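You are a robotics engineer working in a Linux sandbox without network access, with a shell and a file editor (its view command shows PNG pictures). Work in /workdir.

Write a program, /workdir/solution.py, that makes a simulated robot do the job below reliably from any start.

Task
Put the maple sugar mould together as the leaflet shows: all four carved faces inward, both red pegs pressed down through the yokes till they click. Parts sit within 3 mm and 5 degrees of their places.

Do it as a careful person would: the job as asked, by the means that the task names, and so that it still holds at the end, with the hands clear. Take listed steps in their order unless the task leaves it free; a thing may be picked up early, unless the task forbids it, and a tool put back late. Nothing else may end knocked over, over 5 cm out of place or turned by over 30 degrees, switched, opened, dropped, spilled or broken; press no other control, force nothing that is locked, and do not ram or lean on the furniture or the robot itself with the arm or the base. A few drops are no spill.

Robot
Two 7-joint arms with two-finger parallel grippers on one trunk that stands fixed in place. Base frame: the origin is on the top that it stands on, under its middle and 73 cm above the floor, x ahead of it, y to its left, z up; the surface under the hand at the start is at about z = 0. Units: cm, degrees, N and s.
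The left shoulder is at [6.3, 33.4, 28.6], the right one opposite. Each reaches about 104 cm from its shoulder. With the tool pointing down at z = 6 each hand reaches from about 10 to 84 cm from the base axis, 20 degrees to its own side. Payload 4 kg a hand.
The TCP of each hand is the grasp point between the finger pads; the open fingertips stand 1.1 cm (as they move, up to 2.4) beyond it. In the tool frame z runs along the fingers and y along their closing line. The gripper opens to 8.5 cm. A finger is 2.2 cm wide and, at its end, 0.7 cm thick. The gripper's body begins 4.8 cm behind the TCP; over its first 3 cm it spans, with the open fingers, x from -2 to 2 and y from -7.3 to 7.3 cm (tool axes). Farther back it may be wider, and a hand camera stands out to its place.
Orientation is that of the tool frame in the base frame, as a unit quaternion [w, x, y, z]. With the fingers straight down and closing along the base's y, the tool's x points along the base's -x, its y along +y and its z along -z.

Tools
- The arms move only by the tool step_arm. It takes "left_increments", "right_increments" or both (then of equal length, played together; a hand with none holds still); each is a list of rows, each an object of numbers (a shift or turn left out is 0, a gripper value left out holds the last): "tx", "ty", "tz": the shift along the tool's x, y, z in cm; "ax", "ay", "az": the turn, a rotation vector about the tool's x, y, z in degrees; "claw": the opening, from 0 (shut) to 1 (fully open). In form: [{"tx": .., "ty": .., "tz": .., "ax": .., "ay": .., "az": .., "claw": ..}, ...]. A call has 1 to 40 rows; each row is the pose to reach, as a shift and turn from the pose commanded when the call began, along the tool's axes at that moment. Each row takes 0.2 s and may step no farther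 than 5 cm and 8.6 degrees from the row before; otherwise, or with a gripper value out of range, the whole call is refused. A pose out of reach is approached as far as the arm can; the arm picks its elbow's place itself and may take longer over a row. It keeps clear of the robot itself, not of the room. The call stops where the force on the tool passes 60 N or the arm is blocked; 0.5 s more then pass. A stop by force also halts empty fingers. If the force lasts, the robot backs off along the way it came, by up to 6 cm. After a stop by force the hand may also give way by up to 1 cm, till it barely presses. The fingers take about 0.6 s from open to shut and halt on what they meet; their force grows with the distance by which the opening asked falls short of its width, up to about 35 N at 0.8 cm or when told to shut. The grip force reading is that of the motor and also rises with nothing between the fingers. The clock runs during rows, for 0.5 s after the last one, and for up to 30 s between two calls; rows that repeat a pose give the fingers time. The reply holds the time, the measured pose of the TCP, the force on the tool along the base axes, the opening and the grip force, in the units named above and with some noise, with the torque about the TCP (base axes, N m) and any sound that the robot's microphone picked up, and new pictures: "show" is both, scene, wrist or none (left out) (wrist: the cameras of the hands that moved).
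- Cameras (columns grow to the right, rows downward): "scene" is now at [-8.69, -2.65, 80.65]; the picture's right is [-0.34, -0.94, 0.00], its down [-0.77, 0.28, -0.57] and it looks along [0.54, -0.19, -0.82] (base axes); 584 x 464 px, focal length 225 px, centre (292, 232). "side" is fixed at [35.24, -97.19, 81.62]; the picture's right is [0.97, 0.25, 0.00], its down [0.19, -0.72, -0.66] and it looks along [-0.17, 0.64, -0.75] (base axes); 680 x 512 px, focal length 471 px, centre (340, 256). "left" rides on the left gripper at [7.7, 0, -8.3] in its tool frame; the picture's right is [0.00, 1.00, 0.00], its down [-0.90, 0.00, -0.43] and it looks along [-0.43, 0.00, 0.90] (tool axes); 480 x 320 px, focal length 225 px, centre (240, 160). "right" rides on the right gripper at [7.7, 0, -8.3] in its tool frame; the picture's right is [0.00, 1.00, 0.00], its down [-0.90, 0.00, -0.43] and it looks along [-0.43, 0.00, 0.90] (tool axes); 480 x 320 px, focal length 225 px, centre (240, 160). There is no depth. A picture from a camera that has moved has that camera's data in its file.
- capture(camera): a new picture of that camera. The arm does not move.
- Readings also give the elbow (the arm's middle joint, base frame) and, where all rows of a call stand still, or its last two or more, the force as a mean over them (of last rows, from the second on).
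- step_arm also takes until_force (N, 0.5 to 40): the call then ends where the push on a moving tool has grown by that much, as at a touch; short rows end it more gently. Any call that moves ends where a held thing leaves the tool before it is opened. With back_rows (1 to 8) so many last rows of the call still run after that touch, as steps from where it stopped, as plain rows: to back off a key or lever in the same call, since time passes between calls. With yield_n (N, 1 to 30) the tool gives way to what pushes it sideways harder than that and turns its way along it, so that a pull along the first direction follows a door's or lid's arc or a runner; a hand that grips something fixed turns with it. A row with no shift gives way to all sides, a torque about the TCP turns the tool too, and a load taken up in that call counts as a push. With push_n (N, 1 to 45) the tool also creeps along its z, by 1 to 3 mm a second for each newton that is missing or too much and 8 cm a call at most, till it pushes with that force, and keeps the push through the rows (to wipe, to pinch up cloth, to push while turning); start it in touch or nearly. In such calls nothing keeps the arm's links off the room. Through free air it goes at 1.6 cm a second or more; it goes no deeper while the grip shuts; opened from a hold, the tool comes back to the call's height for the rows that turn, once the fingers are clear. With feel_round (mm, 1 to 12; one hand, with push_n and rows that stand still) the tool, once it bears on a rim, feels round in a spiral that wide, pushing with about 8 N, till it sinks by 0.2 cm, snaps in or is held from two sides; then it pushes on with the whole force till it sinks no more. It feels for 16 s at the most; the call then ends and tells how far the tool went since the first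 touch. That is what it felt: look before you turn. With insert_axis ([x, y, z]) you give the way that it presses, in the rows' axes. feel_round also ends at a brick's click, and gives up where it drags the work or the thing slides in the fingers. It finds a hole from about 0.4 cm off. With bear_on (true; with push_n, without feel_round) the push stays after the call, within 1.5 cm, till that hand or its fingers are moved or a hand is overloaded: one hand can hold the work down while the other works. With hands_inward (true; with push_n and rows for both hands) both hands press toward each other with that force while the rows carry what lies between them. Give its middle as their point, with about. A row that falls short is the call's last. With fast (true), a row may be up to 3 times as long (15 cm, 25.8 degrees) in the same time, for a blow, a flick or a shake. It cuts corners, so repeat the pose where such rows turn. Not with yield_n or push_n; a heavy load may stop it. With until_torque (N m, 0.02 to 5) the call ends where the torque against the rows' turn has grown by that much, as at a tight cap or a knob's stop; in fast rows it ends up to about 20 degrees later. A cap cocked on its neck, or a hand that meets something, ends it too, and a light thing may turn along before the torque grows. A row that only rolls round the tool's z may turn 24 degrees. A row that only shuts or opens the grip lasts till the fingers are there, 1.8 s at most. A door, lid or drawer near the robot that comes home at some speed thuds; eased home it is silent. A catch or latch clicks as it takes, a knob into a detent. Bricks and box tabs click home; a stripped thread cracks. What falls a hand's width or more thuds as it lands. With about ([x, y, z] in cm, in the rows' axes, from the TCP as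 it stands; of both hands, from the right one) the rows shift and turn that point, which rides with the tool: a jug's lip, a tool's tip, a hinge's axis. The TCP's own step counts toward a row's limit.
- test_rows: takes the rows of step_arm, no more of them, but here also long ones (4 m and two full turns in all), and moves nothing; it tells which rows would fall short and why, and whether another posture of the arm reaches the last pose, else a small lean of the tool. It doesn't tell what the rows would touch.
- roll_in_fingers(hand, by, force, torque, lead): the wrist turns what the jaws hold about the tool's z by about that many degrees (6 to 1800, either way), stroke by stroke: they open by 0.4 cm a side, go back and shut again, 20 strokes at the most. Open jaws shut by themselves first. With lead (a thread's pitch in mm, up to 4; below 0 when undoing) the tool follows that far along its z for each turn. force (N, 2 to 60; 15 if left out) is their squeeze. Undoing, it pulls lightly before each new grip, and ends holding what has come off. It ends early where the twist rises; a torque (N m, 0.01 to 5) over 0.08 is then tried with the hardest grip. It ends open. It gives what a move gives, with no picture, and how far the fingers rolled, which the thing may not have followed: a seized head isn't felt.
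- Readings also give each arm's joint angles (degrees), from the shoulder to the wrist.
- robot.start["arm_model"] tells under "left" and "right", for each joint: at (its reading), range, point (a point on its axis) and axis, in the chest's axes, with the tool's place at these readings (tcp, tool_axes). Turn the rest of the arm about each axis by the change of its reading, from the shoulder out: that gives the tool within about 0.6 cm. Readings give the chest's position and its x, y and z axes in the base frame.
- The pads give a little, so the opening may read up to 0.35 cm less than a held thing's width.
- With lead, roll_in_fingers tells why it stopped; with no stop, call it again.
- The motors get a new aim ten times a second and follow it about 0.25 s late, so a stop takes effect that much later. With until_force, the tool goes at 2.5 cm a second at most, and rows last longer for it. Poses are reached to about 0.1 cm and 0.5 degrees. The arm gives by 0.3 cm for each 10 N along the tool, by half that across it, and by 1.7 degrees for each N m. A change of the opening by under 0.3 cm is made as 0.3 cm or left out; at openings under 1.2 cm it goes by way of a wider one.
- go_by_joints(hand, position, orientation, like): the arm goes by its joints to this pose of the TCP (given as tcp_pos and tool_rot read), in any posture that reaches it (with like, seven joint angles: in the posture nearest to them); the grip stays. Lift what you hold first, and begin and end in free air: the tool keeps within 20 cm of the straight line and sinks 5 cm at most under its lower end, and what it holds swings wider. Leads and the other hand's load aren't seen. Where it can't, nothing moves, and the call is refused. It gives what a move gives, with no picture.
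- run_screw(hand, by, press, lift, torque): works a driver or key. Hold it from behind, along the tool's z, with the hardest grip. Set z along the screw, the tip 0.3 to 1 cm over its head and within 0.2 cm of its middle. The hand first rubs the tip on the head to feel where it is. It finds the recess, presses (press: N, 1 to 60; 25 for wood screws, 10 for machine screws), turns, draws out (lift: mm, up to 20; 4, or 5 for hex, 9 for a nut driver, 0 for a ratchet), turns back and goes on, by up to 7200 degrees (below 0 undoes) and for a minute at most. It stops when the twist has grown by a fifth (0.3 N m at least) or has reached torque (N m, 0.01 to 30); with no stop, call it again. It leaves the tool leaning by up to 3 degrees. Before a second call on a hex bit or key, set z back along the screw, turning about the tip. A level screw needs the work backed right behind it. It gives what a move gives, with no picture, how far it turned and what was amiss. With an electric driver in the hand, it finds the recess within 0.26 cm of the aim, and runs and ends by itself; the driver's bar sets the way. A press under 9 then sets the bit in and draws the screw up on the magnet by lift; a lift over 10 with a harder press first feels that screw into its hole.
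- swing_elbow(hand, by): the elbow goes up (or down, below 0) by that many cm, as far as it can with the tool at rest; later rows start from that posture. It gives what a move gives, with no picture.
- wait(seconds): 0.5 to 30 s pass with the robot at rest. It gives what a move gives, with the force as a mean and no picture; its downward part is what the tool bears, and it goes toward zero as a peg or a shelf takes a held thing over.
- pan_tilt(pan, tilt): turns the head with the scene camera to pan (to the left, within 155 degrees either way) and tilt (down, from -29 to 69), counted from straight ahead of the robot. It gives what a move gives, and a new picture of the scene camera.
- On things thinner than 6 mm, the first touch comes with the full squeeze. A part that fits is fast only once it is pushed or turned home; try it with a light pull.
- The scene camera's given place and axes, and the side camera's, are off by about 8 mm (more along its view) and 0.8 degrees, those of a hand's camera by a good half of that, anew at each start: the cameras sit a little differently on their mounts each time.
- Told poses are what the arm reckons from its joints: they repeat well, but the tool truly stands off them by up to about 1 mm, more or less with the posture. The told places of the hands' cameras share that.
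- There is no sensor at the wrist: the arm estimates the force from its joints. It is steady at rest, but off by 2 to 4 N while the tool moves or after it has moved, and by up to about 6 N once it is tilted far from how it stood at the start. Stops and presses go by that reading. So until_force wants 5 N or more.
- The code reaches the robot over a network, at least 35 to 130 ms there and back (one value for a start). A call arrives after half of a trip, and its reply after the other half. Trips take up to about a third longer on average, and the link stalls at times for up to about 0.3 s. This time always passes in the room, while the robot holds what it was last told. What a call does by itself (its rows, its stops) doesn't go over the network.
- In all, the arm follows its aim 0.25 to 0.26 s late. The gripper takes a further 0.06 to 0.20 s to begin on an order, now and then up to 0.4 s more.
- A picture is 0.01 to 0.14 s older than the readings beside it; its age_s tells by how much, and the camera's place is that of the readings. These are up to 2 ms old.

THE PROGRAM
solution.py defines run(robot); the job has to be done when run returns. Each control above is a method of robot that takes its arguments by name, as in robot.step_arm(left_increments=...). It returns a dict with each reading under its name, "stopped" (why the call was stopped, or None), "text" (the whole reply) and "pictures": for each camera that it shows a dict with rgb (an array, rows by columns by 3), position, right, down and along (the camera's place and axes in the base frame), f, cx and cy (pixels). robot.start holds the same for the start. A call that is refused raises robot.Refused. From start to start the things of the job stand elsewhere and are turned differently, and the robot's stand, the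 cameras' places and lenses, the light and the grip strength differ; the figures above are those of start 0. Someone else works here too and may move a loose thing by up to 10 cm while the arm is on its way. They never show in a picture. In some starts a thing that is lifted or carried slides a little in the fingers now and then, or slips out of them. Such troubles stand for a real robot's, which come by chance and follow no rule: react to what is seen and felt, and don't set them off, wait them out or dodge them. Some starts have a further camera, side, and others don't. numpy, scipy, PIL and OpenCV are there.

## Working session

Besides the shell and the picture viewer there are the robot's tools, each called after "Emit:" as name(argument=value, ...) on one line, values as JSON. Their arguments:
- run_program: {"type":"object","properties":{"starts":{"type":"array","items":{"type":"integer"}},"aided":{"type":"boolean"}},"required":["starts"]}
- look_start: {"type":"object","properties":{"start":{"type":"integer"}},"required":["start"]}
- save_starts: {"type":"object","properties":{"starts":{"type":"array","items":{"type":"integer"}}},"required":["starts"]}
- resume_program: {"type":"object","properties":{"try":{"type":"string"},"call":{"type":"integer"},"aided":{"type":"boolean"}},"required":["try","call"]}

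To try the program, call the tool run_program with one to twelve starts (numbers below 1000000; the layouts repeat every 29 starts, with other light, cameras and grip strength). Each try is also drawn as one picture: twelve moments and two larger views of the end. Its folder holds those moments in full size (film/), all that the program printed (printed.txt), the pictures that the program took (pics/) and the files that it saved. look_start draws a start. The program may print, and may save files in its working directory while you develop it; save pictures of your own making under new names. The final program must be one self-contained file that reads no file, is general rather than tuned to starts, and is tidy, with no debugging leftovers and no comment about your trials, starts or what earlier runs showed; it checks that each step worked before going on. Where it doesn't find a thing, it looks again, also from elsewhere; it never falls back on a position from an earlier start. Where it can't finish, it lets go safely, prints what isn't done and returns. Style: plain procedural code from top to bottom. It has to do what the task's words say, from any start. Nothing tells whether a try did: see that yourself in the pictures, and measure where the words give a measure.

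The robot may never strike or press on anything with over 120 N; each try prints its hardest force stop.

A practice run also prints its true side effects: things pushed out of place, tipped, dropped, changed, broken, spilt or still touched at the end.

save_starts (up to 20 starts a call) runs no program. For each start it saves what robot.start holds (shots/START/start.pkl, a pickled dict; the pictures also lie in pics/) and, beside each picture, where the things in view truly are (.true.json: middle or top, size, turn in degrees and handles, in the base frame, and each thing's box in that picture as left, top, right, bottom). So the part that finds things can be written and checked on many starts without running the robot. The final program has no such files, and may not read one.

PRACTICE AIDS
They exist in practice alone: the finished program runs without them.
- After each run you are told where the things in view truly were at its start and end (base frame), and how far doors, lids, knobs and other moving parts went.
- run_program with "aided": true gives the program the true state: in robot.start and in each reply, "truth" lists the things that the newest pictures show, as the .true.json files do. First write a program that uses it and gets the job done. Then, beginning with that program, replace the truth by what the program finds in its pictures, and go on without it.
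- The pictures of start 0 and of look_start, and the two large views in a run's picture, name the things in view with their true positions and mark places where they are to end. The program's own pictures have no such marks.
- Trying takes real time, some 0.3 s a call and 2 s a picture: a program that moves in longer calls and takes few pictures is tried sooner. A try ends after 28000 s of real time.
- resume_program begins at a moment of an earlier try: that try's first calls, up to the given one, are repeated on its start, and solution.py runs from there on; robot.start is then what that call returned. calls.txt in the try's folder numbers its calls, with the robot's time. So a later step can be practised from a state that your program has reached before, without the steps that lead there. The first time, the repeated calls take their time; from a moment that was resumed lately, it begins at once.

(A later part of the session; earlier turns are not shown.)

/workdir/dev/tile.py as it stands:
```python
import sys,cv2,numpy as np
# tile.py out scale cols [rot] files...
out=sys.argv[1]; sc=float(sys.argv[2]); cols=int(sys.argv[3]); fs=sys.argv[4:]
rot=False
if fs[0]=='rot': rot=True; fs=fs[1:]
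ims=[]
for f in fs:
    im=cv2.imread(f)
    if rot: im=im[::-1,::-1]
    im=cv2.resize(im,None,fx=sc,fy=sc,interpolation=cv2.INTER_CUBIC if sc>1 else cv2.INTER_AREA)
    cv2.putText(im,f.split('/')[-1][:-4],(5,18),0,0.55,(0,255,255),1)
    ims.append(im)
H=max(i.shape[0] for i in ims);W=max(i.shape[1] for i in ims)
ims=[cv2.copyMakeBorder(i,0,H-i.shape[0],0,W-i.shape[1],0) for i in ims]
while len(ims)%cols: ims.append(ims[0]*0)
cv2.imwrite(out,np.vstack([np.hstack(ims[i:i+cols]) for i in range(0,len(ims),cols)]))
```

```bash
cd /workdir; grep -v '^\(left\|right\) ->' runs/004_start13/printed.txt | cut -c1-200 | head -90; ls runs/004_start13/pics | grep png | tr '\n' ' '
```

```text
<class 'list'>
left => [35 20 30] err [0.   0.04 0.06] 0.38 None [ 24.   3.   0. 105.  -0.  72. 126.] [-4.3 -0.  -4.7 -0.1  0.5  0.  -0.6] 2.1
time: 2.1
left_tcp_pos: [35.0, 20.04, 30.06]
left_tool_rot: [0.003, -0.26, 0.966, 0.001]
left_contact_force: [1.9, -1.9, -1.2]
left_ft_torque: [0.19, 0.38, 0.02]
left_width: 8.51
left_finger_force: 0.0
left_joint angles: [19.7, 2.5, -4.6, 105.3, 0.5, 72.1, 125.5]
left_elbow: [7.9, 32.9, 70.59]
right_tcp_pos: [43.9, -13.61, 28.81]
right_tool_rot: [0.0, -0.001, 1.0, -0.001]
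right_contact_force: [0.0, 0.0, 0.0]
right_ft_torque: [0.0, 0.0, 0.0]
right_width: 8.51
right_finger_force: 0.0
right_joint angles: [1.5, 21.1, -36.2, 88.5, 12.8, 74.6, 140.8]
right_elbow: [20.81, -33.31, 68.0]
chest position: [0.01, -0.01, 28.58]
chest axes: [[1.0, 0.0, 0.0], [0.0, 1.0, 0.0], [0.0, 0.0, 1.0]]
dict_keys(['stopped', 'text', 'taken', 'truth', 'pictures'])
taken
left => [26.6 11.3 21. ] err [-0.04 -0.01 -0.05] 0.25 None [ 41.  12.   0. 113.  -6.  64. 155.] [-2.9  0.2 -3.4 -0.1  0.6 -0.  -0.8] 2.3
left => [26.7 11.2 21. ] err [-0.03  0.05  0.01] 0.18 None [ 37.   3.   0. 124. -13.  49.  75.] [ 2.5 -0.1  2.7  0.  -0.1  0.2  0.3] 4.7
left => [26.7 11.4 21. ] err [-0.    0.02 -0.03] 0.06 None [  54.   11.    0.  115.    9.   61. -136.] [ 0.1 -0.   0.2  0.1 -0.1 -0.   0.1] 11.3
left => [29.2 10.7 21. ] err [-0.   -0.    0.01] 0.29 None [ 44.   9.   0. 117.   0.  54. -31.] [-1.1 -0.1 -1.4  0.   0.4 -0.1 -0.4] 6.0
left => [35.9  9.2 21. ] err [ 0.05 -0.05  0.  ] 0.31 None [ 18.  22. -25. 101.   7.  64. 148.] [-1.6  0.5 -2.5 -0.3  1.2  0.2 -1.6] 9.7
left => [34.1 12.1 21. ] err [-0.03 -0.02  0.04] 0.26 None [ 32.  11.   0. 114.  -7.  53.  75.] [-2.1  0.  -2.9 -0.1  1.  -0.  -1.4] 4.4
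left => [33.   7.4 21. ] err [0.   0.02 0.01] 0.26 None [  47.   17.    0.  106.    5.   60. -127.] [ 0.7 -0.1  1.   0.  -0.3 -0.1  0.6] 10.8
left => [19.3 10.5 21. ] err [-0.03  0.05  0.  ] 0.34 None [  63.    4.    0.  122.    4.   58. -143.] [-4.7 -0.  -5.1  0.1  0.6 -0.1 -0.5] 1.5
left => [20.4 15.2 21. ] err [-0.04 -0.03 -0.04] 0.34 None [ 44.  -6.   0. 132.  -6.  51.  62.] [ 0.5  0.   0.3  0.1  0.1 -0.1 -0.6] 11.1
time: 96.1
left_tcp_pos: [20.51, 15.12, 7.43]
left_tool_rot: [-0.037, -0.624, 0.78, -0.026]
left_contact_force: [1.1, -1.3, -1.1]
left_ft_torque: [-0.04, 0.27, 0.13]
left_width: 8.51
left_finger_force: 0.1
left_joint angles: [-83.2, -53.6, -86.2, 144.8, -67.2, 67.5, 146.9]
left_elbow: [0.8, -0.89, 52.99]
left hand out of reach, approached as far as the arm can: row 4 (row 4: joint 4 at its end (1 is at the shoulder); short by 2.0 cm and 0.0 degrees)
right_tcp_pos: [43.9, -13.62, 28.8]
right_tool_rot: [0.0, -0.001, 1.0, -0.001]
right_contact_force: [-0.1, -0.1, 0.3]
right_ft_torque: [0.03, -0.02, 0.0]
right_width: 8.51
right_finger_force: 0.0
right_joint angles: [1.5, 21.1, -36.2, 88.5, 12.9, 74.6, 140.8]
right_elbow: [20.81, -33.31, 68.0]
left joints allow a turn about the tool's z of: [50.0, -330.0]
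chest position: [0.01, -0.01, 28.58]
chest axes: [[1.0, 0.0, 0.0], [0.0, 1.0, 0.0], [0.0, 0.0, 1.0]]
time: 96.9
left_tcp_pos: [20.6, 15.05, 7.01]
left_tool_rot: [-0.038, -0.62, 0.783, -0.026]
left_contact_force: [0.9, -0.4, 0.5]
left_ft_torque: [-0.09, 0.31, 0.15]
left_width: 8.51
left_finger_force: 0.1
left_joint angles: [-83.9, -55.7, -85.8, 144.9, -68.3, 69.4, 148.7]
left_elbow: [1.13, -1.81, 51.8]
left hand out of reach, approached as far as the arm can: row 1 (row 1: joint 4 at its end (1 is at the shoulder); short by 1.6 cm and 1.0 degrees)
right_tcp_pos: [43.9, -13.62, 28.81]
right_tool_rot: [0.0, -0.001, 1.0, -0.001]
right_contact_force: [-0.1, -0.1, 0.3]
right_ft_torque: [0.03, 0.0, 0.0]
right_width: 8.51
right_finger_force: 0.0
right_joint angles: [1.5, 21.1, -36.2, 88.5, 12.9, 74.6, 140.8]
right_elbow: [20.81, -33.31, 68.0]
left joints allow a turn about the tool's z of: [50.0, -330.0]
chest position: [0.01, -0.01, 28.58]
chest axes: [[1.0, 0.0, 0.0], [0.0, 1.0, 0.0], [0.0, 0.0, 1.0]]
left => [27.7 34.4 21. ] err [ 0.02 -0.01 -0.01] 0.13 None [  11.   -5.    0.  132.   13.   54. -101.] [-3.6  0.1 -3.2 -0.2 -0.4 -0.1  0.8] 12.0
left => [27.9 35.2 21. ] err [-0.01  0.05 -0.07] 0.3 None [-19.  -1.   0. 129. -11.  58. 124.] [14.3 -0.3 14.2  0.4  0.3 -0.1 -0.4] 12.0
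left => [26.7 27.1 21. ] err [-0.    0.    0.05] 0.21 None [  23.   -4.    0.  131.    7.   55. -109.] [-0.9  0.  -0.7 -0.1 -0.1  0.2  0.4] 12.3
left => [28.9 42.5 21. ] err [ 0.01  0.01 -0.02] 0.29 None [-28.   2.   0. 125.  -5.  57. 129.] [ 2.7  0.1  2.9  0.  -0.2  0.   0.2] 12.6
left => [26.8 28.9 21. ] err [0.03 0.02 0.01] 0.23 None [ -33.  -10.  -34.  134.  -10.   51. -145.] [ 0.3  0.2  0.  -0.1  0.3  0.  -0.2] 14.4
left => [27.1 28.9 21. ] err [-0.02  0.    0.04] 0.23 None [ 10.  -2.   0. 128.  -1.  58.  -9.] [-13.3   0.4 -13.1  -0.6  -0.2   0.3   0.4] 7.3
left => [33 40 28] err [-0.05  0.01 -0.02] 0.22 None [ -15.   -2.    0.  114.    0.   68. -105.] [-4.1  0.3 -3.9 -0.2 -0.2  0.1  0.1] 5.6
right => [22.9 -6.6 21. ] err [-0.01 -0.03 -0.06] 0.27 None [ 69.   3.   0. 126.  17.  45. 111.] [-2.7  0.3 -3.  -0.1  0.5  0.2 -0.7] 3.8
right => [24.5 -4.3 21. ] err [0.04 0.01 0.02] 0.25 None [  63.   17.    0.  107.    7.   65. -145.] [ 0.6  0.1  1.1 -0.1 -0.6  0.1  0.8] 13.5
right => [26.9 -5.8 21. ] err [ 0.02 -0.    0.  ] 0.37 None [ 45.  20.   0. 103.  -8.  69. -29.] [-2.3  0.2 -2.9 -0.3  0.8  0.1 -1.2] 6.5
right => [25.3 -8.1 21. ] err [-0.04 -0.   -0.04] 0.23 None [ 43.   4.   0. 123. -12.  48.  67.] [-6.4  0.3 -7.1 -0.2  1.  -0.1 -1.4] 5.5
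right => [ 36.2 -38.5  21. ] err [ 0.03  0.02 -0.02] 0.35 None [ -18.   -1.    0.  130.  -12.   39. -141.] [ 2.6  0.1  2.6 -0.2  0.   0.2  0.1] 11.1
right => [ 35.2 -36.2  21. ] err [-0.    0.03 -0.05] 0.14 None [  5.   4.   0. 123.  13.  52. -90.] [-0.3  0.1 -0.5  0.1  0.2 -0.1 -0.3] 3.4
right => [ 36.2 -41.   21. ] err [-0.01 -0.01  0.01] 0.2 None [-23.  12.   0. 114. -10.  61. 132.] [-0.7  0.2 -0.9 -0.2  0.3  0.1 -0.5] 11.8
right => [ 36.7 -38.4  21. ] err [-0.04  0.01  0.  ] 0.23 None [ -3.  24.   0. 100.   7.  79.  14.] [ 1.5 -0.   1.9  0.2 -0.3 -0.1  0.6] 6.6
right => [ 30.  -22.7  21. ] err [-0.05  0.02  0.  ] 0.33 None [ 17.  -1.   0. 128.  -6.  51.  65.] [-4.7 -0.2 -4.4  0.1 -0.3 -0.2  0.3] 3.4
000_left.png 000_right.png 000_scene.png 000_side.png 002_left.png 003_left.png 007_left.png 012_left.png 017_left.png 022_left.png 027_left.png 032_left.png 037_left.png 042_left.png 048_left.png 053_left.png 058_left.png 063_left.png 068_left.png 073_left.png 078_left.png 081_left.png 085_right.png 090_right.png 094_right.png 099_right.png 104_right.png 108_right.png 113_right.png 117_right.png 122_right.png 126_right.png 131_right.png 136_right.png 140_right.png 145_right.png 147_left.png 150_right.png 152_right.png 156_right.png 
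```

```bash
cd /workdir; P=runs/004_start13/pics; python3 dev/tile.py dev/m1.png 2 2 rot $P/007_left.png $P/027_left.png $P/058_left.png $P/073_left.png;  python3 dev/tile.py dev/m2.png 2 2 rot $P/085_right.png $P/104_right.png $P/117_right.png $P/126_right.png; python3 dev/tile.py dev/m3.png 1.3 3 rot $P/136_right.png $P/140_right.png $P/145_right.png $P/150_right.png $P/152_right.png $P/156_right.png
```

```text
(no output)
```

View /workdir/dev/m1.png

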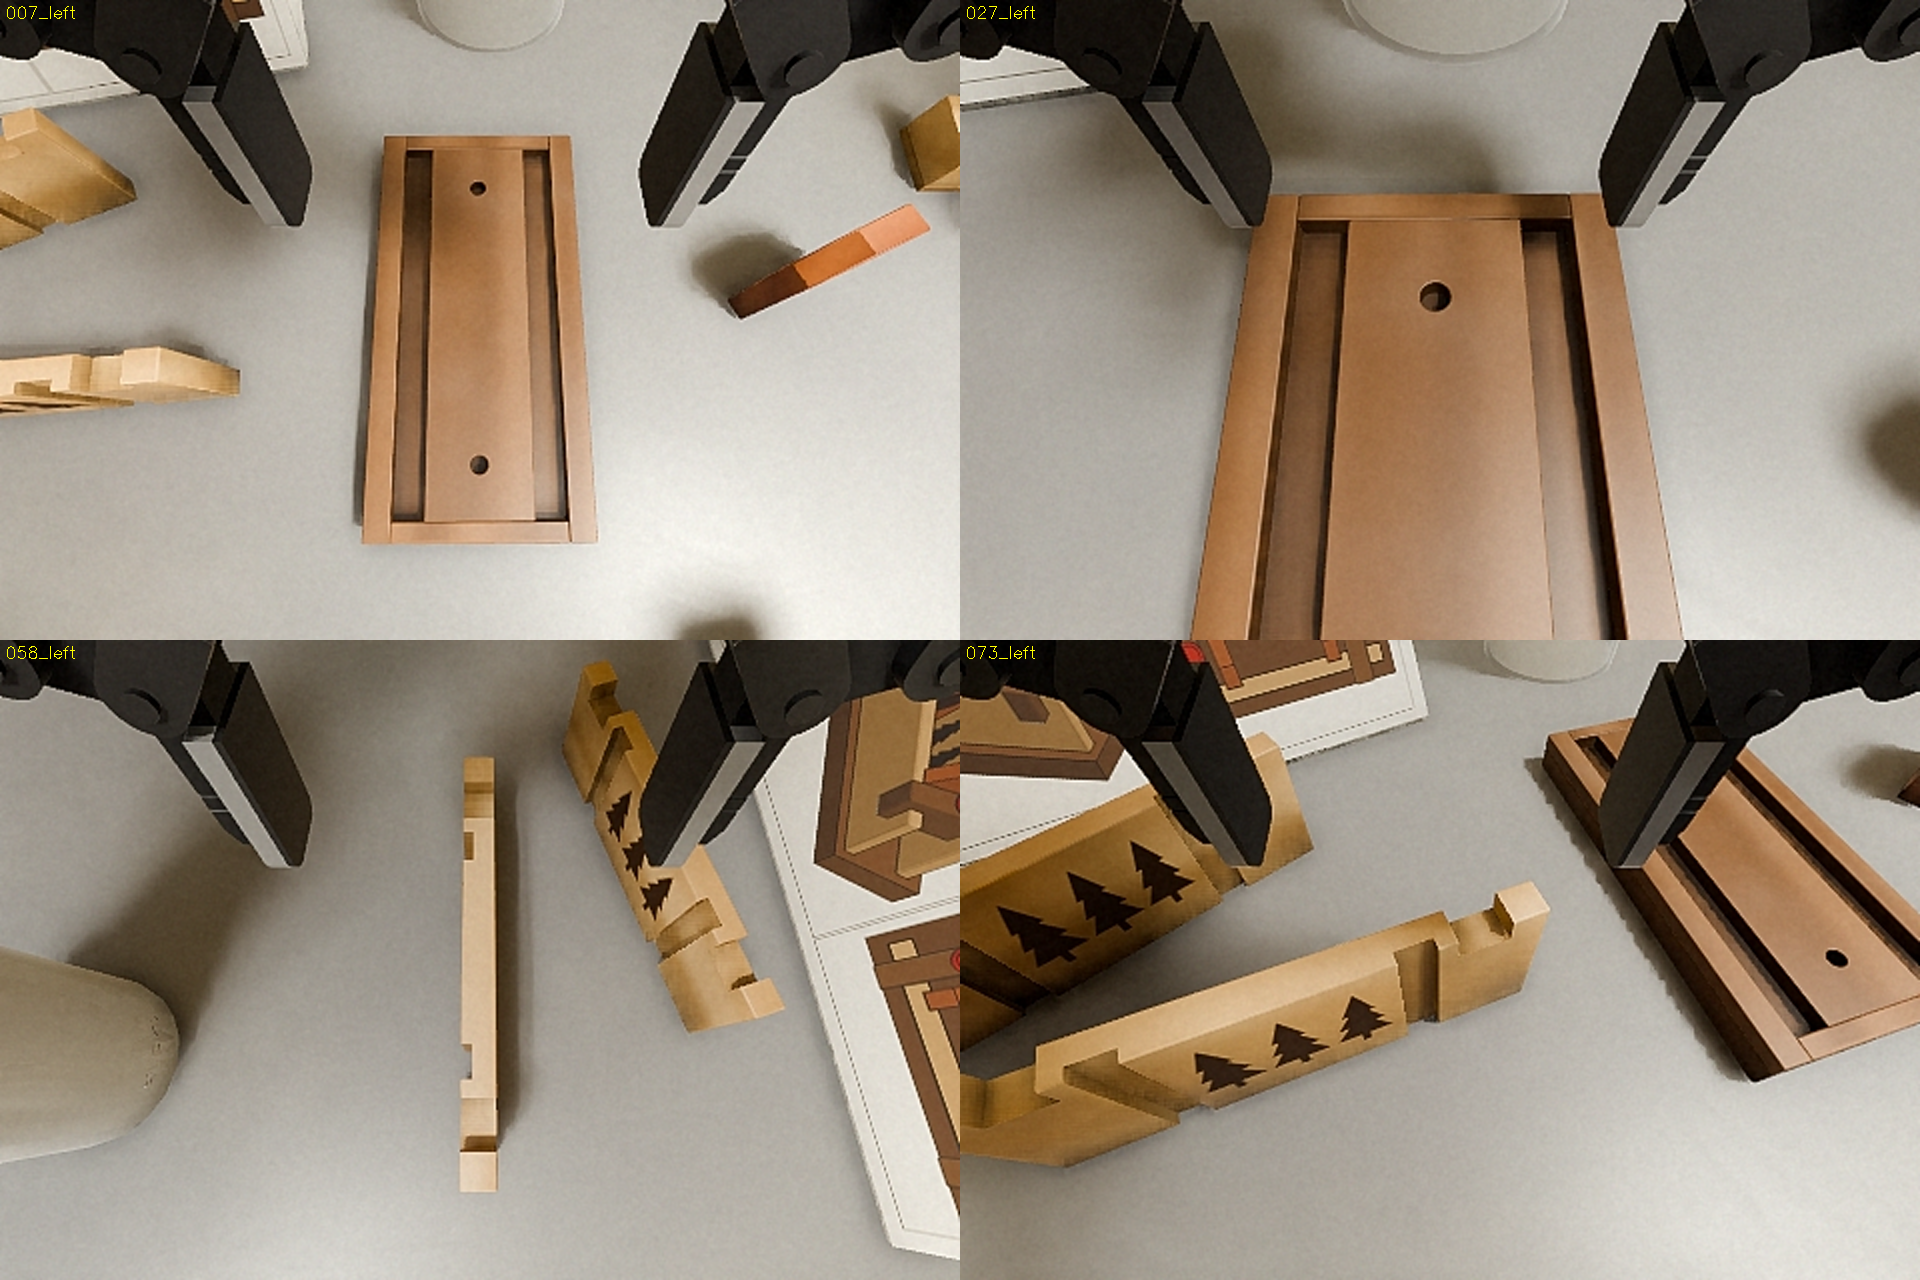

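View /workdir/dev/m2.png

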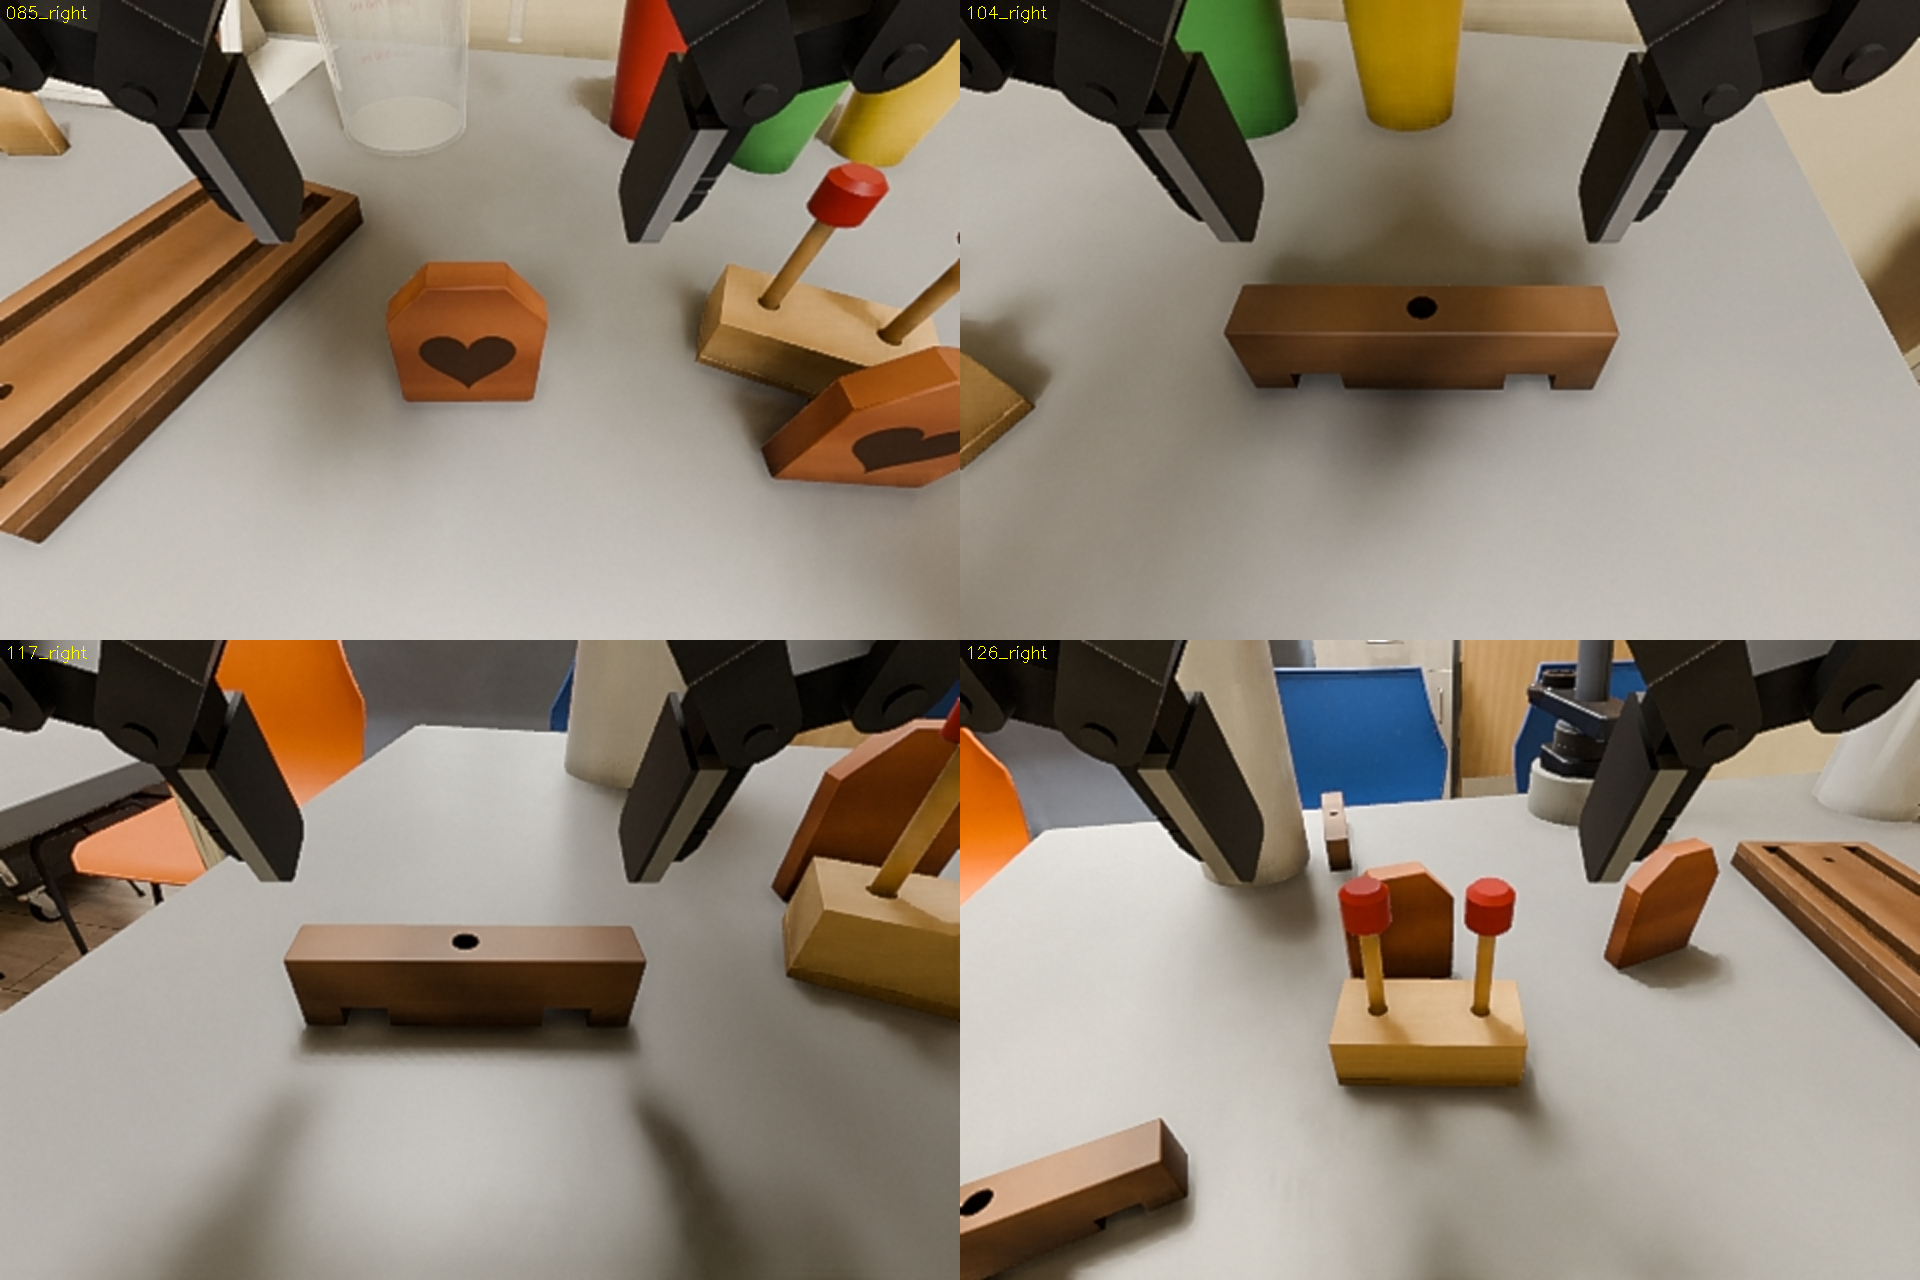

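View /workdir/dev/m3.png

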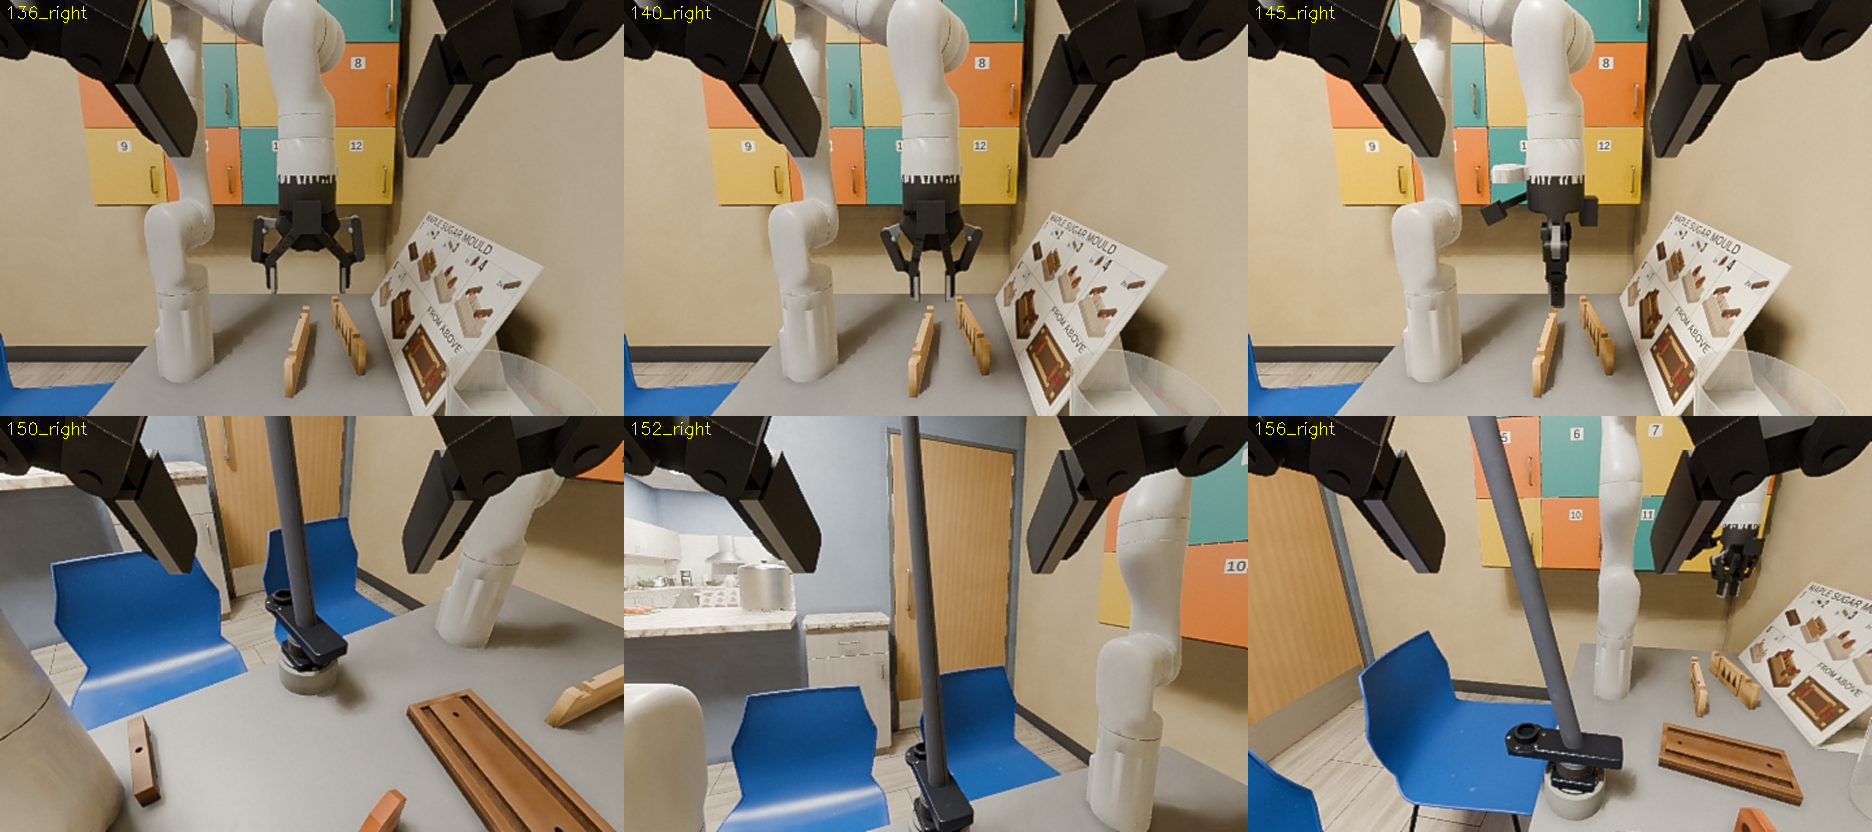

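```bash
cd /workdir; cat > dev/meas.py <<'E'
import numpy as np, cv2, pickle, sys
from scipy.spatial.transform import Rotation as Rot
np.set_printoptions(precision=3,suppress=True,linewidth=160)
G0=dict(bx=11,by=5.5,gx=10.05,gi=2.61,go=4.18,gz=1.3,hx=7.5,hr=.45,
 sx=10,sy=.75,sz=6.6,n0=6.45,n1=8.55,nz=5.6,d0=4.25,d1=5.75,dy=.25,
 ex=3.1,ey=.7,ez=7.8,etx=1.6,esz=6.0,
 yx=1.,yy=5.6,yz=3.,m0=2.6,m1=4.2,mz=.8,yr=.45,
 px=4.5,py=2.2,pz=3.2)
def loop(P): return [(P[i],P[(i+1)%len(P)]) for i in range(len(P))]
def rect(x0,x1,y0,y1,z): return loop([(x0,y0,z),(x1,y0,z),(x1,y1,z),(x0,y1,z)])
def circ(x,y,z,r,n=16): return loop([(x+r*np.cos(a)*1.013,y+r*np.sin(a)*1.013,z) for a in np.arange(n)*2*np.pi/n])
def box(x0,x1,y0,y1,z0,z1): return np.array([[1,0,0,x1],[-1,0,0,-x0],[0,1,0,y1],[0,-1,0,-y0],[0,0,1,z1],[0,0,-1,-z0]],float)
def model(k,g):
    globals().update(g)
    if k=='base':
        E=rect(-bx,bx,-by,by,2.2)+rect(-gx,gx,gi,go,2.2)+rect(-gx,gx,-go,-gi,2.2)+circ(hx,0,2.2,hr)+circ(-hx,0,2.2,hr)+rect(-gx,gx,gi,go,gz)+rect(-gx,gx,-go,-gi,gz)+rect(-bx,bx,-by,by,0)
        S=[box(-bx,bx,-by,by,0,gz),box(-bx,bx,-gi,gi,0,2.2),box(-bx,bx,go,by,0,2.2),box(-bx,bx,-by,-go,0,2.2),box(gx,bx,-by,by,0,2.2),box(-bx,-gx,-by,by,0,2.2)]
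    if k=='side':
        E=loop([(-n0,sy,sz),(n0,sy,sz),(n0,-sy,sz),(d1,-sy,sz),(d1,-dy,sz),(d0,-dy,sz),(d0,-sy,sz),(-d0,-sy,sz),(-d0,-dy,sz),(-d1,-dy,sz),(-d1,-sy,sz),(-n0,-sy,sz)])
        S=[box(-d0,d0,-sy,sy,0,sz),box(-n0,n0,-dy,sy,0,sz)]
        for s in (1,-1):
            E+=rect(s*n1,s*sx,-sy,sy,sz)+rect(s*n0,s*n1,-sy,sy,nz)+[((s*sx,y,.3),(s*sx,y,sz)) for y in (sy,-sy)]+[((s*x,-sy,.3),(s*x,-sy,sz)) for x in (d0,d1)]+[((s*x,y,nz),(s*x,y,sz)) for x in (n0,n1) for y in (sy,-sy)]
            S+=[box(*sorted((s*a,s*b)),-sy,sy,0,z) for a,b,z in ((d1,n0,sz),(d1,sx,nz),(n1,sx,sz))]
    if k=='end':
        pr=[(-ex,0.2),(-ex,esz),(-etx,ez),(etx,ez),(ex,esz),(ex,0.2)]
        E=[((a[0],y,a[1]),(b[0],y,b[1])) for y in (ey,-ey) for a,b in zip(pr,pr[1:])]+[((x,-ey,z),(x,ey,z)) for x,z in pr[1:-1]]
        n=np.array([ez-esz,0,ex-etx]);n/=np.linalg.norm(n); d=n@[ex,0,esz]
        S=[np.r_[box(-ex,ex,-ey,ey,0,ez),[[n[0],0,n[2],d],[-n[0],0,n[2],d]]]]
    if k=='yoke':
        pr=[(-yy,0),(-yy,yz),(yy,yz),(yy,0),(m1,0),(m1,mz),(m0,mz),(m0,0),(-m0,0),(-m0,mz),(-m1,mz),(-m1,0)]
        E=sum([loop([(x,y,z) for y,z in pr]) for x in (yx,-yx)],[])+[((-yx,y,yz),(yx,y,yz)) for y in (yy,-yy)]+circ(0,0,yz,yr)
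        S=[box(-yx,yx,-yy,yy,mz,yz),box(-yx,yx,-m0,m0,0,yz),box(-yx,yx,m1,yy,0,yz),box(-yx,yx,-yy,-m1,0,yz)]
    if k=='block':
        E=rect(-px,px,-py,py,pz); S=[box(-px,px,-py,py,0,pz)]
    return np.array(E,float),S
def sample(k,g):
    E0,_=model(k,G0);E,S=model(k,g)
    P=[];D=[];I=[]
    for i,(e0,e) in enumerate(zip(E0,E)):
        L=np.linalg.norm(e0[1]-e0[0]); n=max(1,int(L/.3)); t=(np.arange(n)+1)/(n+1)
        P.append(e[0]+t[:,None]*(e[1]-e[0])); D.append(np.tile((e[1]-e[0])/np.linalg.norm(e[1]-e[0]),(n,1)));I+= [i]*n
    return np.concatenate(P),np.concatenate(D),S,np.array(I)
def T(p,rv):
    M=np.eye(4);M[:3,:3]=Rot.from_rotvec(rv).as_matrix();M[:3,3]=p;return M
def hidden(X,c,S,M,eps=.02):
    Xl=(X-M[:3,3])@M[:3,:3]; cl=(c-M[:3,3])@M[:3,:3]; out=np.zeros(len(X),bool)
    for s in S:
        a=Xl@s[:,:3].T-s[:,3]+eps; b=(cl-Xl)@s[:,:3].T; b[np.abs(b)<1e-9]=1e-9; t=-a/b
        out|=np.maximum(np.where(b<0,t,0).max(1),0)<np.where(b>0,t,1).min(1)
    return out
pics=pickle.load(open('runs/004_start13/pics.pkl','rb'))
V=[]
for h,p,pos,rot,q in pics:
    M=np.eye(4);M[:3,:3]=Rot.from_matrix(np.c_[p['right'],p['down'],p['along']]).as_matrix();M[:3,3]=p['position']
    im=p['rgb'].astype(np.float32); dark=(im.max(2)<75)&(im.max(2)-im.min(2)<14)
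    dark=cv2.morphologyEx(dark.astype(np.uint8),cv2.MORPH_OPEN,np.ones((5,5)))
    V.append(dict(h=h,M=M,im=cv2.GaussianBlur(im,(0,0),.5),mask=cv2.dilate(dark,np.ones((21,21))),f=p['f'],rgb=p['rgb'],d=np.eye(4)))
ALL=V
V=[v for v in V if v['M'][2,3]<32 and v['M'][2,2]<-.6]
B=[('base',26.7,11.3,-13),('side',27.8,34.8,-98),('side',38.1,39.9,-79),('end',24.9,-6.2,-78),('end',24.4,-22.6,-82),('yoke',35.7,-38.6,13),('block',30.1,-22,-102)]
P=[T([x,y,0],[0,0,np.radians(a)]) for k,x,y,a in B]
C={'left':np.eye(4),'right':np.eye(4)}
g=dict(G0); keys=list(g); DIST=[0.]
def cam(v): return v['M']@v['d']@C[v['h']]
def run(rng,free,pv):
    nb=len(B); N=12+6*len(V)+6*nb+len(keys)+1; H=np.zeros((N,N)); b=np.zeros(N); res=[]
    SM={k:sample(k,g) for k in set(x[0] for x in B)}
    dP={k:np.stack([(sample(k,{**g,q:g[q]+.01})[0]-SM[k][0])/.01 for q in keys],1) for k in SM} if free else None
    for vi,v in enumerate(V):
        M=cam(v);R=M[:3,:3];c=M[:3,3];f=v['f'];v['dbg']=[]
        for bi,(k,*_) in enumerate(B):
            Pl,Dl,S,I=SM[k];X=Pl@P[bi][:3,:3].T+P[bi][:3,3];Xc=(X-c)@R;Dc=Dl@P[bi][:3,:3].T@R
            u=Xc[:,:2]/Xc[:,2:]*f+[239.5,159.5]
            ok=(Xc[:,2]>3)&(u[:,0]>8)&(u[:,0]<471)&(u[:,1]>8)&(u[:,1]<311)
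            ok[ok]=v['mask'][u[ok,1].astype(int),u[ok,0].astype(int)]==0
            for bj in range(nb):
                if ok.any(): ok[ok]=~hidden(X[ok],c,SM[B[bj][0]][2],P[bj])
            if ok.sum()<10: continue
            X,Xc,Dc,u=X[ok],Xc[ok],Dc[ok],u[ok]
            t=Dc[:,:2]-Xc[:,:2]/Xc[:,2:]*Dc[:,2:];t/=np.linalg.norm(t,axis=1,keepdims=True);n=np.c_[-t[:,1],t[:,0]]
            s=np.arange(-rng-1,rng+1.01,.5)
            pr=sum(cv2.remap(v['im'],*[(u[:,None,a]+s*n[:,None,a]+o*t[:,None,a]).astype(np.float32) for a in (0,1)],cv2.INTER_CUBIC) for o in (-1,0,1))/3
            gr=np.linalg.norm(pr[:,2:]-pr[:,:-2],axis=2);ss=s[1:-1]
            pk=(gr[:,1:-1]>=gr[:,2:])&(gr[:,1:-1]>=gr[:,:-2])
            sc=pk*np.minimum(gr[:,1:-1],40)*np.exp(-.5*(ss[1:-1]/(rng*.7))**2);j=sc.argmax(1)+1;a=np.arange(len(j))
            g0,g1,g2=gr[a,j-1],gr[a,j],gr[a,j+1];r=ss[j]+.25*(g0-g2)/np.minimum(g0-2*g1+g2,-1e-6)
            w=(sc.max(1)>0)*np.clip((g1-6)/25,0,1)/(1+(r/(rng*.25))**2)/.5**2/4
            gc=np.c_[n,-(n*Xc[:,:2]).sum(1)/Xc[:,2]]*f/Xc[:,2:];Gw=gc@R.T
            J=np.zeros((len(r),N));jc=-np.c_[gc,np.cross(Xc,gc)]
            o=0 if v['h']=='left' else 6;J[:,o:o+6]=jc;J[:,12+6*vi:18+6*vi]=jc
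            o=12+6*len(V)+6*bi;J[:,o:o+6]=np.c_[Gw,np.cross(X-P[bi][:3,3],Gw)]
            if free: J[:,-len(keys)-1:-1]=np.einsum('nkj,nj->nk',dP[k][ok],Gw@P[bi][:3,:3])
            xy=Xc[:,:2]/Xc[:,2:]; J[:,-1]=f*(n*xy).sum(1)*(xy**2).sum(1)
            w[np.abs(r)>rng+1]=0; r=np.clip(r,-20,20)
            H+=J.T@(J*w[:,None]);b+=J.T@(w*r);res+=list(r[w>.02]);v['dbg'].append((u,u+n*r[:,None],w))
    tw=lambda M:np.r_[M[:3,3],Rot.from_matrix(M[:3,:3]).as_rotvec()]
    sg=np.r_[np.tile([.5]*3+[.01]*3,2),np.tile([pv]*3+[pv/50]*3,len(V)),np.tile([.1,.1,1e-4,1e-5,1e-5,.02],nb),[(.002 if q in('bx','by','sz','ez','yz','sx') else .3) if free else 1e-5 for q in keys],.1]
    x0=np.r_[tw(C['left']),tw(C['right']),np.concatenate([tw(v['d']) for v in V]),np.zeros(6*nb),[g[q]-G0[q] if free else 0 for q in keys],0]
    if not free: sg[-1]=1e-6
    A=H+np.diag(1/sg**2);x=np.linalg.solve(A,b-x0/sg**2)
    C['left']=C['left']@T(x[:3],x[3:6]);C['right']=C['right']@T(x[6:9],x[9:12])
    for i,v in enumerate(V): v['d']=v['d']@T(x[12+6*i:15+6*i],x[15+6*i:18+6*i])
    for i in range(nb):
        o=12+6*len(V)+6*i;P[i][:3,3]+=x[o:o+3];P[i][:3,:3]=Rot.from_rotvec(x[o+3:o+6]).as_matrix()@P[i][:3,:3]
    for i,q in enumerate(keys): g[q]+=x[N-1-len(keys)+i]
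    print(rng,len(res),'mad',np.median(np.abs(res)).round(3),'k1',x[-1].round(4),tw(C['left']),tw(C['right']))
    return np.sqrt(np.diag(np.linalg.inv(A)))
for rng in (12,12,10,8,8,6,6,4,4): run(rng,False,.01)
for rng in (4,4,3,3,3,2,2,2,2,1.5,1.5,1.5): sd=run(rng,True,.06)
print({q:round(float(g[q]),3) for q in keys})
for (k,*t),M in zip(B,P): print(k,t,M[:2,3],np.degrees(np.arctan2(M[1,0],M[0,0])).round(2))
for i,v in enumerate(V):
    print(i,v['h'],(cam(v)[:3,3]-(v['M']@C[v['h']])[:3,3]),np.degrees(v['M'][:3,:3]@Rot.from_matrix(v['d'][:3,:3]).as_rotvec()))
    im=cv2.resize(v['rgb'][:,:,::-1],None,fx=3,fy=3,interpolation=cv2.INTER_CUBIC)
    for u,m,w in v['dbg']:
        for a in u: cv2.circle(im,tuple(((a+.5)*3-.5).round().astype(int).tolist()),1,(0,255,0),-1)
    cv2.imwrite(f'/tmp/v{i}.png',im)
pickle.dump(([(cam(v),v['rgb'],v['f'],v['h']) for v in ALL],P,[v['M'] for v in ALL]),open('dev/meas.pkl','wb'))
E
time python3 dev/meas.py
```

```text
12 13864 mad 2.276 k1 -0.0 [-0.101 -0.195  0.184 -0.005  0.001  0.003] [-0.424  0.111  0.041 -0.002  0.008  0.   ]
12 13645 mad 1.155 k1 -0.0 [-0.103 -0.261  0.311 -0.006 -0.001  0.004] [-0.627  0.153  0.027 -0.003  0.01   0.001]
10 13594 mad 0.695 k1 0.0 [-0.1   -0.243  0.358 -0.004 -0.001  0.004] [-0.669  0.17  -0.002 -0.003  0.01   0.002]
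8 13552 mad 0.541 k1 0.0 [-0.091 -0.205  0.38  -0.001 -0.002  0.003] [-0.664  0.157 -0.038 -0.004  0.009  0.003]
8 13556 mad 0.465 k1 0.0 [-0.08  -0.176  0.39   0.001 -0.003  0.002] [-0.633  0.166 -0.086 -0.004  0.006  0.003]
6 13515 mad 0.403 k1 0.0 [-0.074 -0.17   0.396  0.001 -0.003  0.002] [-0.58   0.167 -0.124 -0.004  0.003  0.003]
6 13521 mad 0.384 k1 0.0 [-0.069 -0.168  0.398  0.001 -0.004  0.002] [-0.517  0.138 -0.152 -0.006 -0.001  0.002]
4 13487 mad 0.358 k1 -0.0 [-0.067 -0.171  0.397  0.001 -0.004  0.001] [-0.485  0.113 -0.158 -0.008 -0.002  0.002]
4 13499 mad 0.348 k1 -0.0 [-0.066 -0.171  0.397  0.001 -0.004  0.001] [-0.472  0.097 -0.162 -0.008 -0.003  0.001]
4 13503 mad 0.351 k1 -0.0019 [-0.075 -0.177  0.375  0.    -0.003  0.002] [-0.463  0.076 -0.133 -0.01  -0.004  0.002]
4 13663 mad 0.22 k1 -0.0013 [-0.077 -0.175  0.366  0.    -0.003  0.002] [-0.454  0.069 -0.132 -0.01  -0.004  0.002]
3 13639 mad 0.19 k1 -0.001 [-0.079 -0.176  0.363  0.    -0.003  0.001] [-0.453  0.069 -0.13  -0.01  -0.004  0.002]
3 13644 mad 0.182 k1 -0.001 [-0.079 -0.177  0.363  0.    -0.003  0.001] [-0.452  0.07  -0.13  -0.01  -0.004  0.002]
3 13649 mad 0.18 k1 -0.001 [-0.08  -0.177  0.363  0.    -0.003  0.001] [-0.452  0.07  -0.13  -0.01  -0.004  0.002]
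2 13594 mad 0.177 k1 -0.0007 [-0.08  -0.177  0.362  0.    -0.003  0.001] [-0.451  0.07  -0.128 -0.01  -0.004  0.002]
2 13599 mad 0.172 k1 -0.0006 [-0.08  -0.177  0.361  0.    -0.003  0.001] [-0.451  0.071 -0.128 -0.01  -0.004  0.002]
2 13596 mad 0.17 k1 -0.0006 [-0.08  -0.176  0.361  0.    -0.003  0.001] [-0.451  0.071 -0.129 -0.01  -0.004  0.002]
2 13598 mad 0.169 k1 -0.0006 [-0.08  -0.176  0.361  0.    -0.003  0.001] [-0.451  0.072 -0.129 -0.01  -0.004  0.002]
1.5 13522 mad 0.167 k1 -0.0005 [-0.08  -0.177  0.361  0.    -0.003  0.001] [-0.45   0.073 -0.127 -0.01  -0.004  0.002]
1.5 13515 mad 0.162 k1 -0.0005 [-0.08  -0.177  0.361  0.    -0.003  0.001] [-0.449  0.074 -0.127 -0.01  -0.004  0.002]
1.5 13513 mad 0.162 k1 -0.0005 [-0.08  -0.177  0.361  0.    -0.003  0.001] [-0.449  0.074 -0.128 -0.01  -0.004  0.002]
{'bx': 11.0, 'by': 5.498, 'gx': 10.069, 'gi': 2.602, 'go': 4.216, 'gz': 1.449, 'hx': 7.511, 'hr': 0.44, 'sx': 10.0, 'sy': 0.738, 'sz': 6.6, 'n0': 6.504, 'n1': 8.569, 'nz': 5.637, 'd0': 4.286, 'd1': 5.76, 'dy': 0.248, 'ex': 3.055, 'ey': 0.66, 'ez': 7.8, 'etx': 1.398, 'esz': 5.821, 'yx': 0.961, 'yy': 5.573, 'yz': 3.0, 'm0': 2.606, 'm1': 4.158, 'mz': 0.938, 'yr': 0.389, 'px': 4.476, 'py': 2.202, 'pz': 3.225}
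base [26.7, 11.3, -13] [26.652 11.227] -12.63
side [27.8, 34.8, -98] [27.771 34.812] -97.77
side [38.1, 39.9, -79] [38.029 39.983] -79.28
end [24.9, -6.2, -78] [24.887 -6.276] -77.49
end [24.4, -22.6, -82] [ 24.335 -22.648] -82.09
yoke [35.7, -38.6, 13] [ 35.591 -38.649] 12.61
block [30.1, -22, -102] [ 30.076 -22.061] -102.52
0 left [ 0.016 -0.026 -0.003] [ 0.001 -0.017  0.009]
1 left [ 0.025 -0.017 -0.01 ] [-0.012  0.006 -0.005]
2 left [ 0.001 -0.033 -0.015] [-0.008  0.021  0.001]
3 left [ 0.011 -0.012  0.011] [-0.029  0.003 -0.009]
4 left [ 0.005 -0.009 -0.019] [-0.023 -0.002  0.01 ]
5 left [ 0.002  0.011 -0.045] [-0.013 -0.002 -0.021]
6 left [-0.009 -0.01  -0.005] [ 0.012 -0.024 -0.002]
7 left [-0.005 -0.004  0.002] [-0.002 -0.001 -0.003]
8 left [-0.022  0.006 -0.008] [ 0.002 -0.006 -0.005]
9 left [-0.006  0.073  0.052] [ 0.018 -0.002  0.008]
10 left [-0.018  0.02   0.028] [0.009 0.012 0.006]
11 left [ 0.009  0.025 -0.027] [ 0.001 -0.025  0.005]
12 left [-0.012  0.062  0.02 ] [ 0.022 -0.006 -0.006]
13 left [-0.021  0.044  0.019] [-0.026  0.021  0.018]
14 left [ 0.002  0.033 -0.012] [ 0.011  0.002 -0.014]
15 right [ 0.026 -0.025 -0.006] [ 0.004  0.021 -0.023]
16 right [-0.013 -0.05   0.01 ] [-0.009  0.042 -0.003]
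17 right [-0.021  0.006  0.018] [ 0.071  0.022 -0.008]
18 right [-0.005  0.01   0.021] [ 0.008 -0.019 -0.035]
19 right [ 0.003 -0.043  0.014] [-0.012 -0.006 -0.01 ]
20 right [ 0.01  -0.03  -0.018] [-0.01  -0.003  0.022]
21 right [ 0.031 -0.026 -0.01 ] [-0.007 -0.009 -0.019]
22 right [-0.003 -0.013  0.01 ] [0.006 0.005 0.018]
23 right [ 0.026 -0.005  0.006] [ 0.007 -0.014 -0.015]
24 right [-0.018  0.022  0.001] [0.039 0.025 0.028]
25 right [-0.016 -0.009 -0.011] [-0.     0.013 -0.007]
real	0m14.950s
user	0m21.437s
sys	0m0.602s
```

```bash
cd /workdir; python3 - <<'E'
import cv2,numpy as np
a=cv2.imread('/tmp/v4.png')[100:700,350:1150]; b=cv2.imread('/tmp/v13.png')[100:700,100:900]; c=cv2.imread('/tmp/v15.png')[200:800,100:900]; d=cv2.imread('/tmp/v22.png')[150:750,300:1100]
cv2.imwrite('dev/m1.png',np.vstack([np.hstack([a,b]),np.hstack([c,d])])[::-1,::-1])
E
```

```text
(no output)
```

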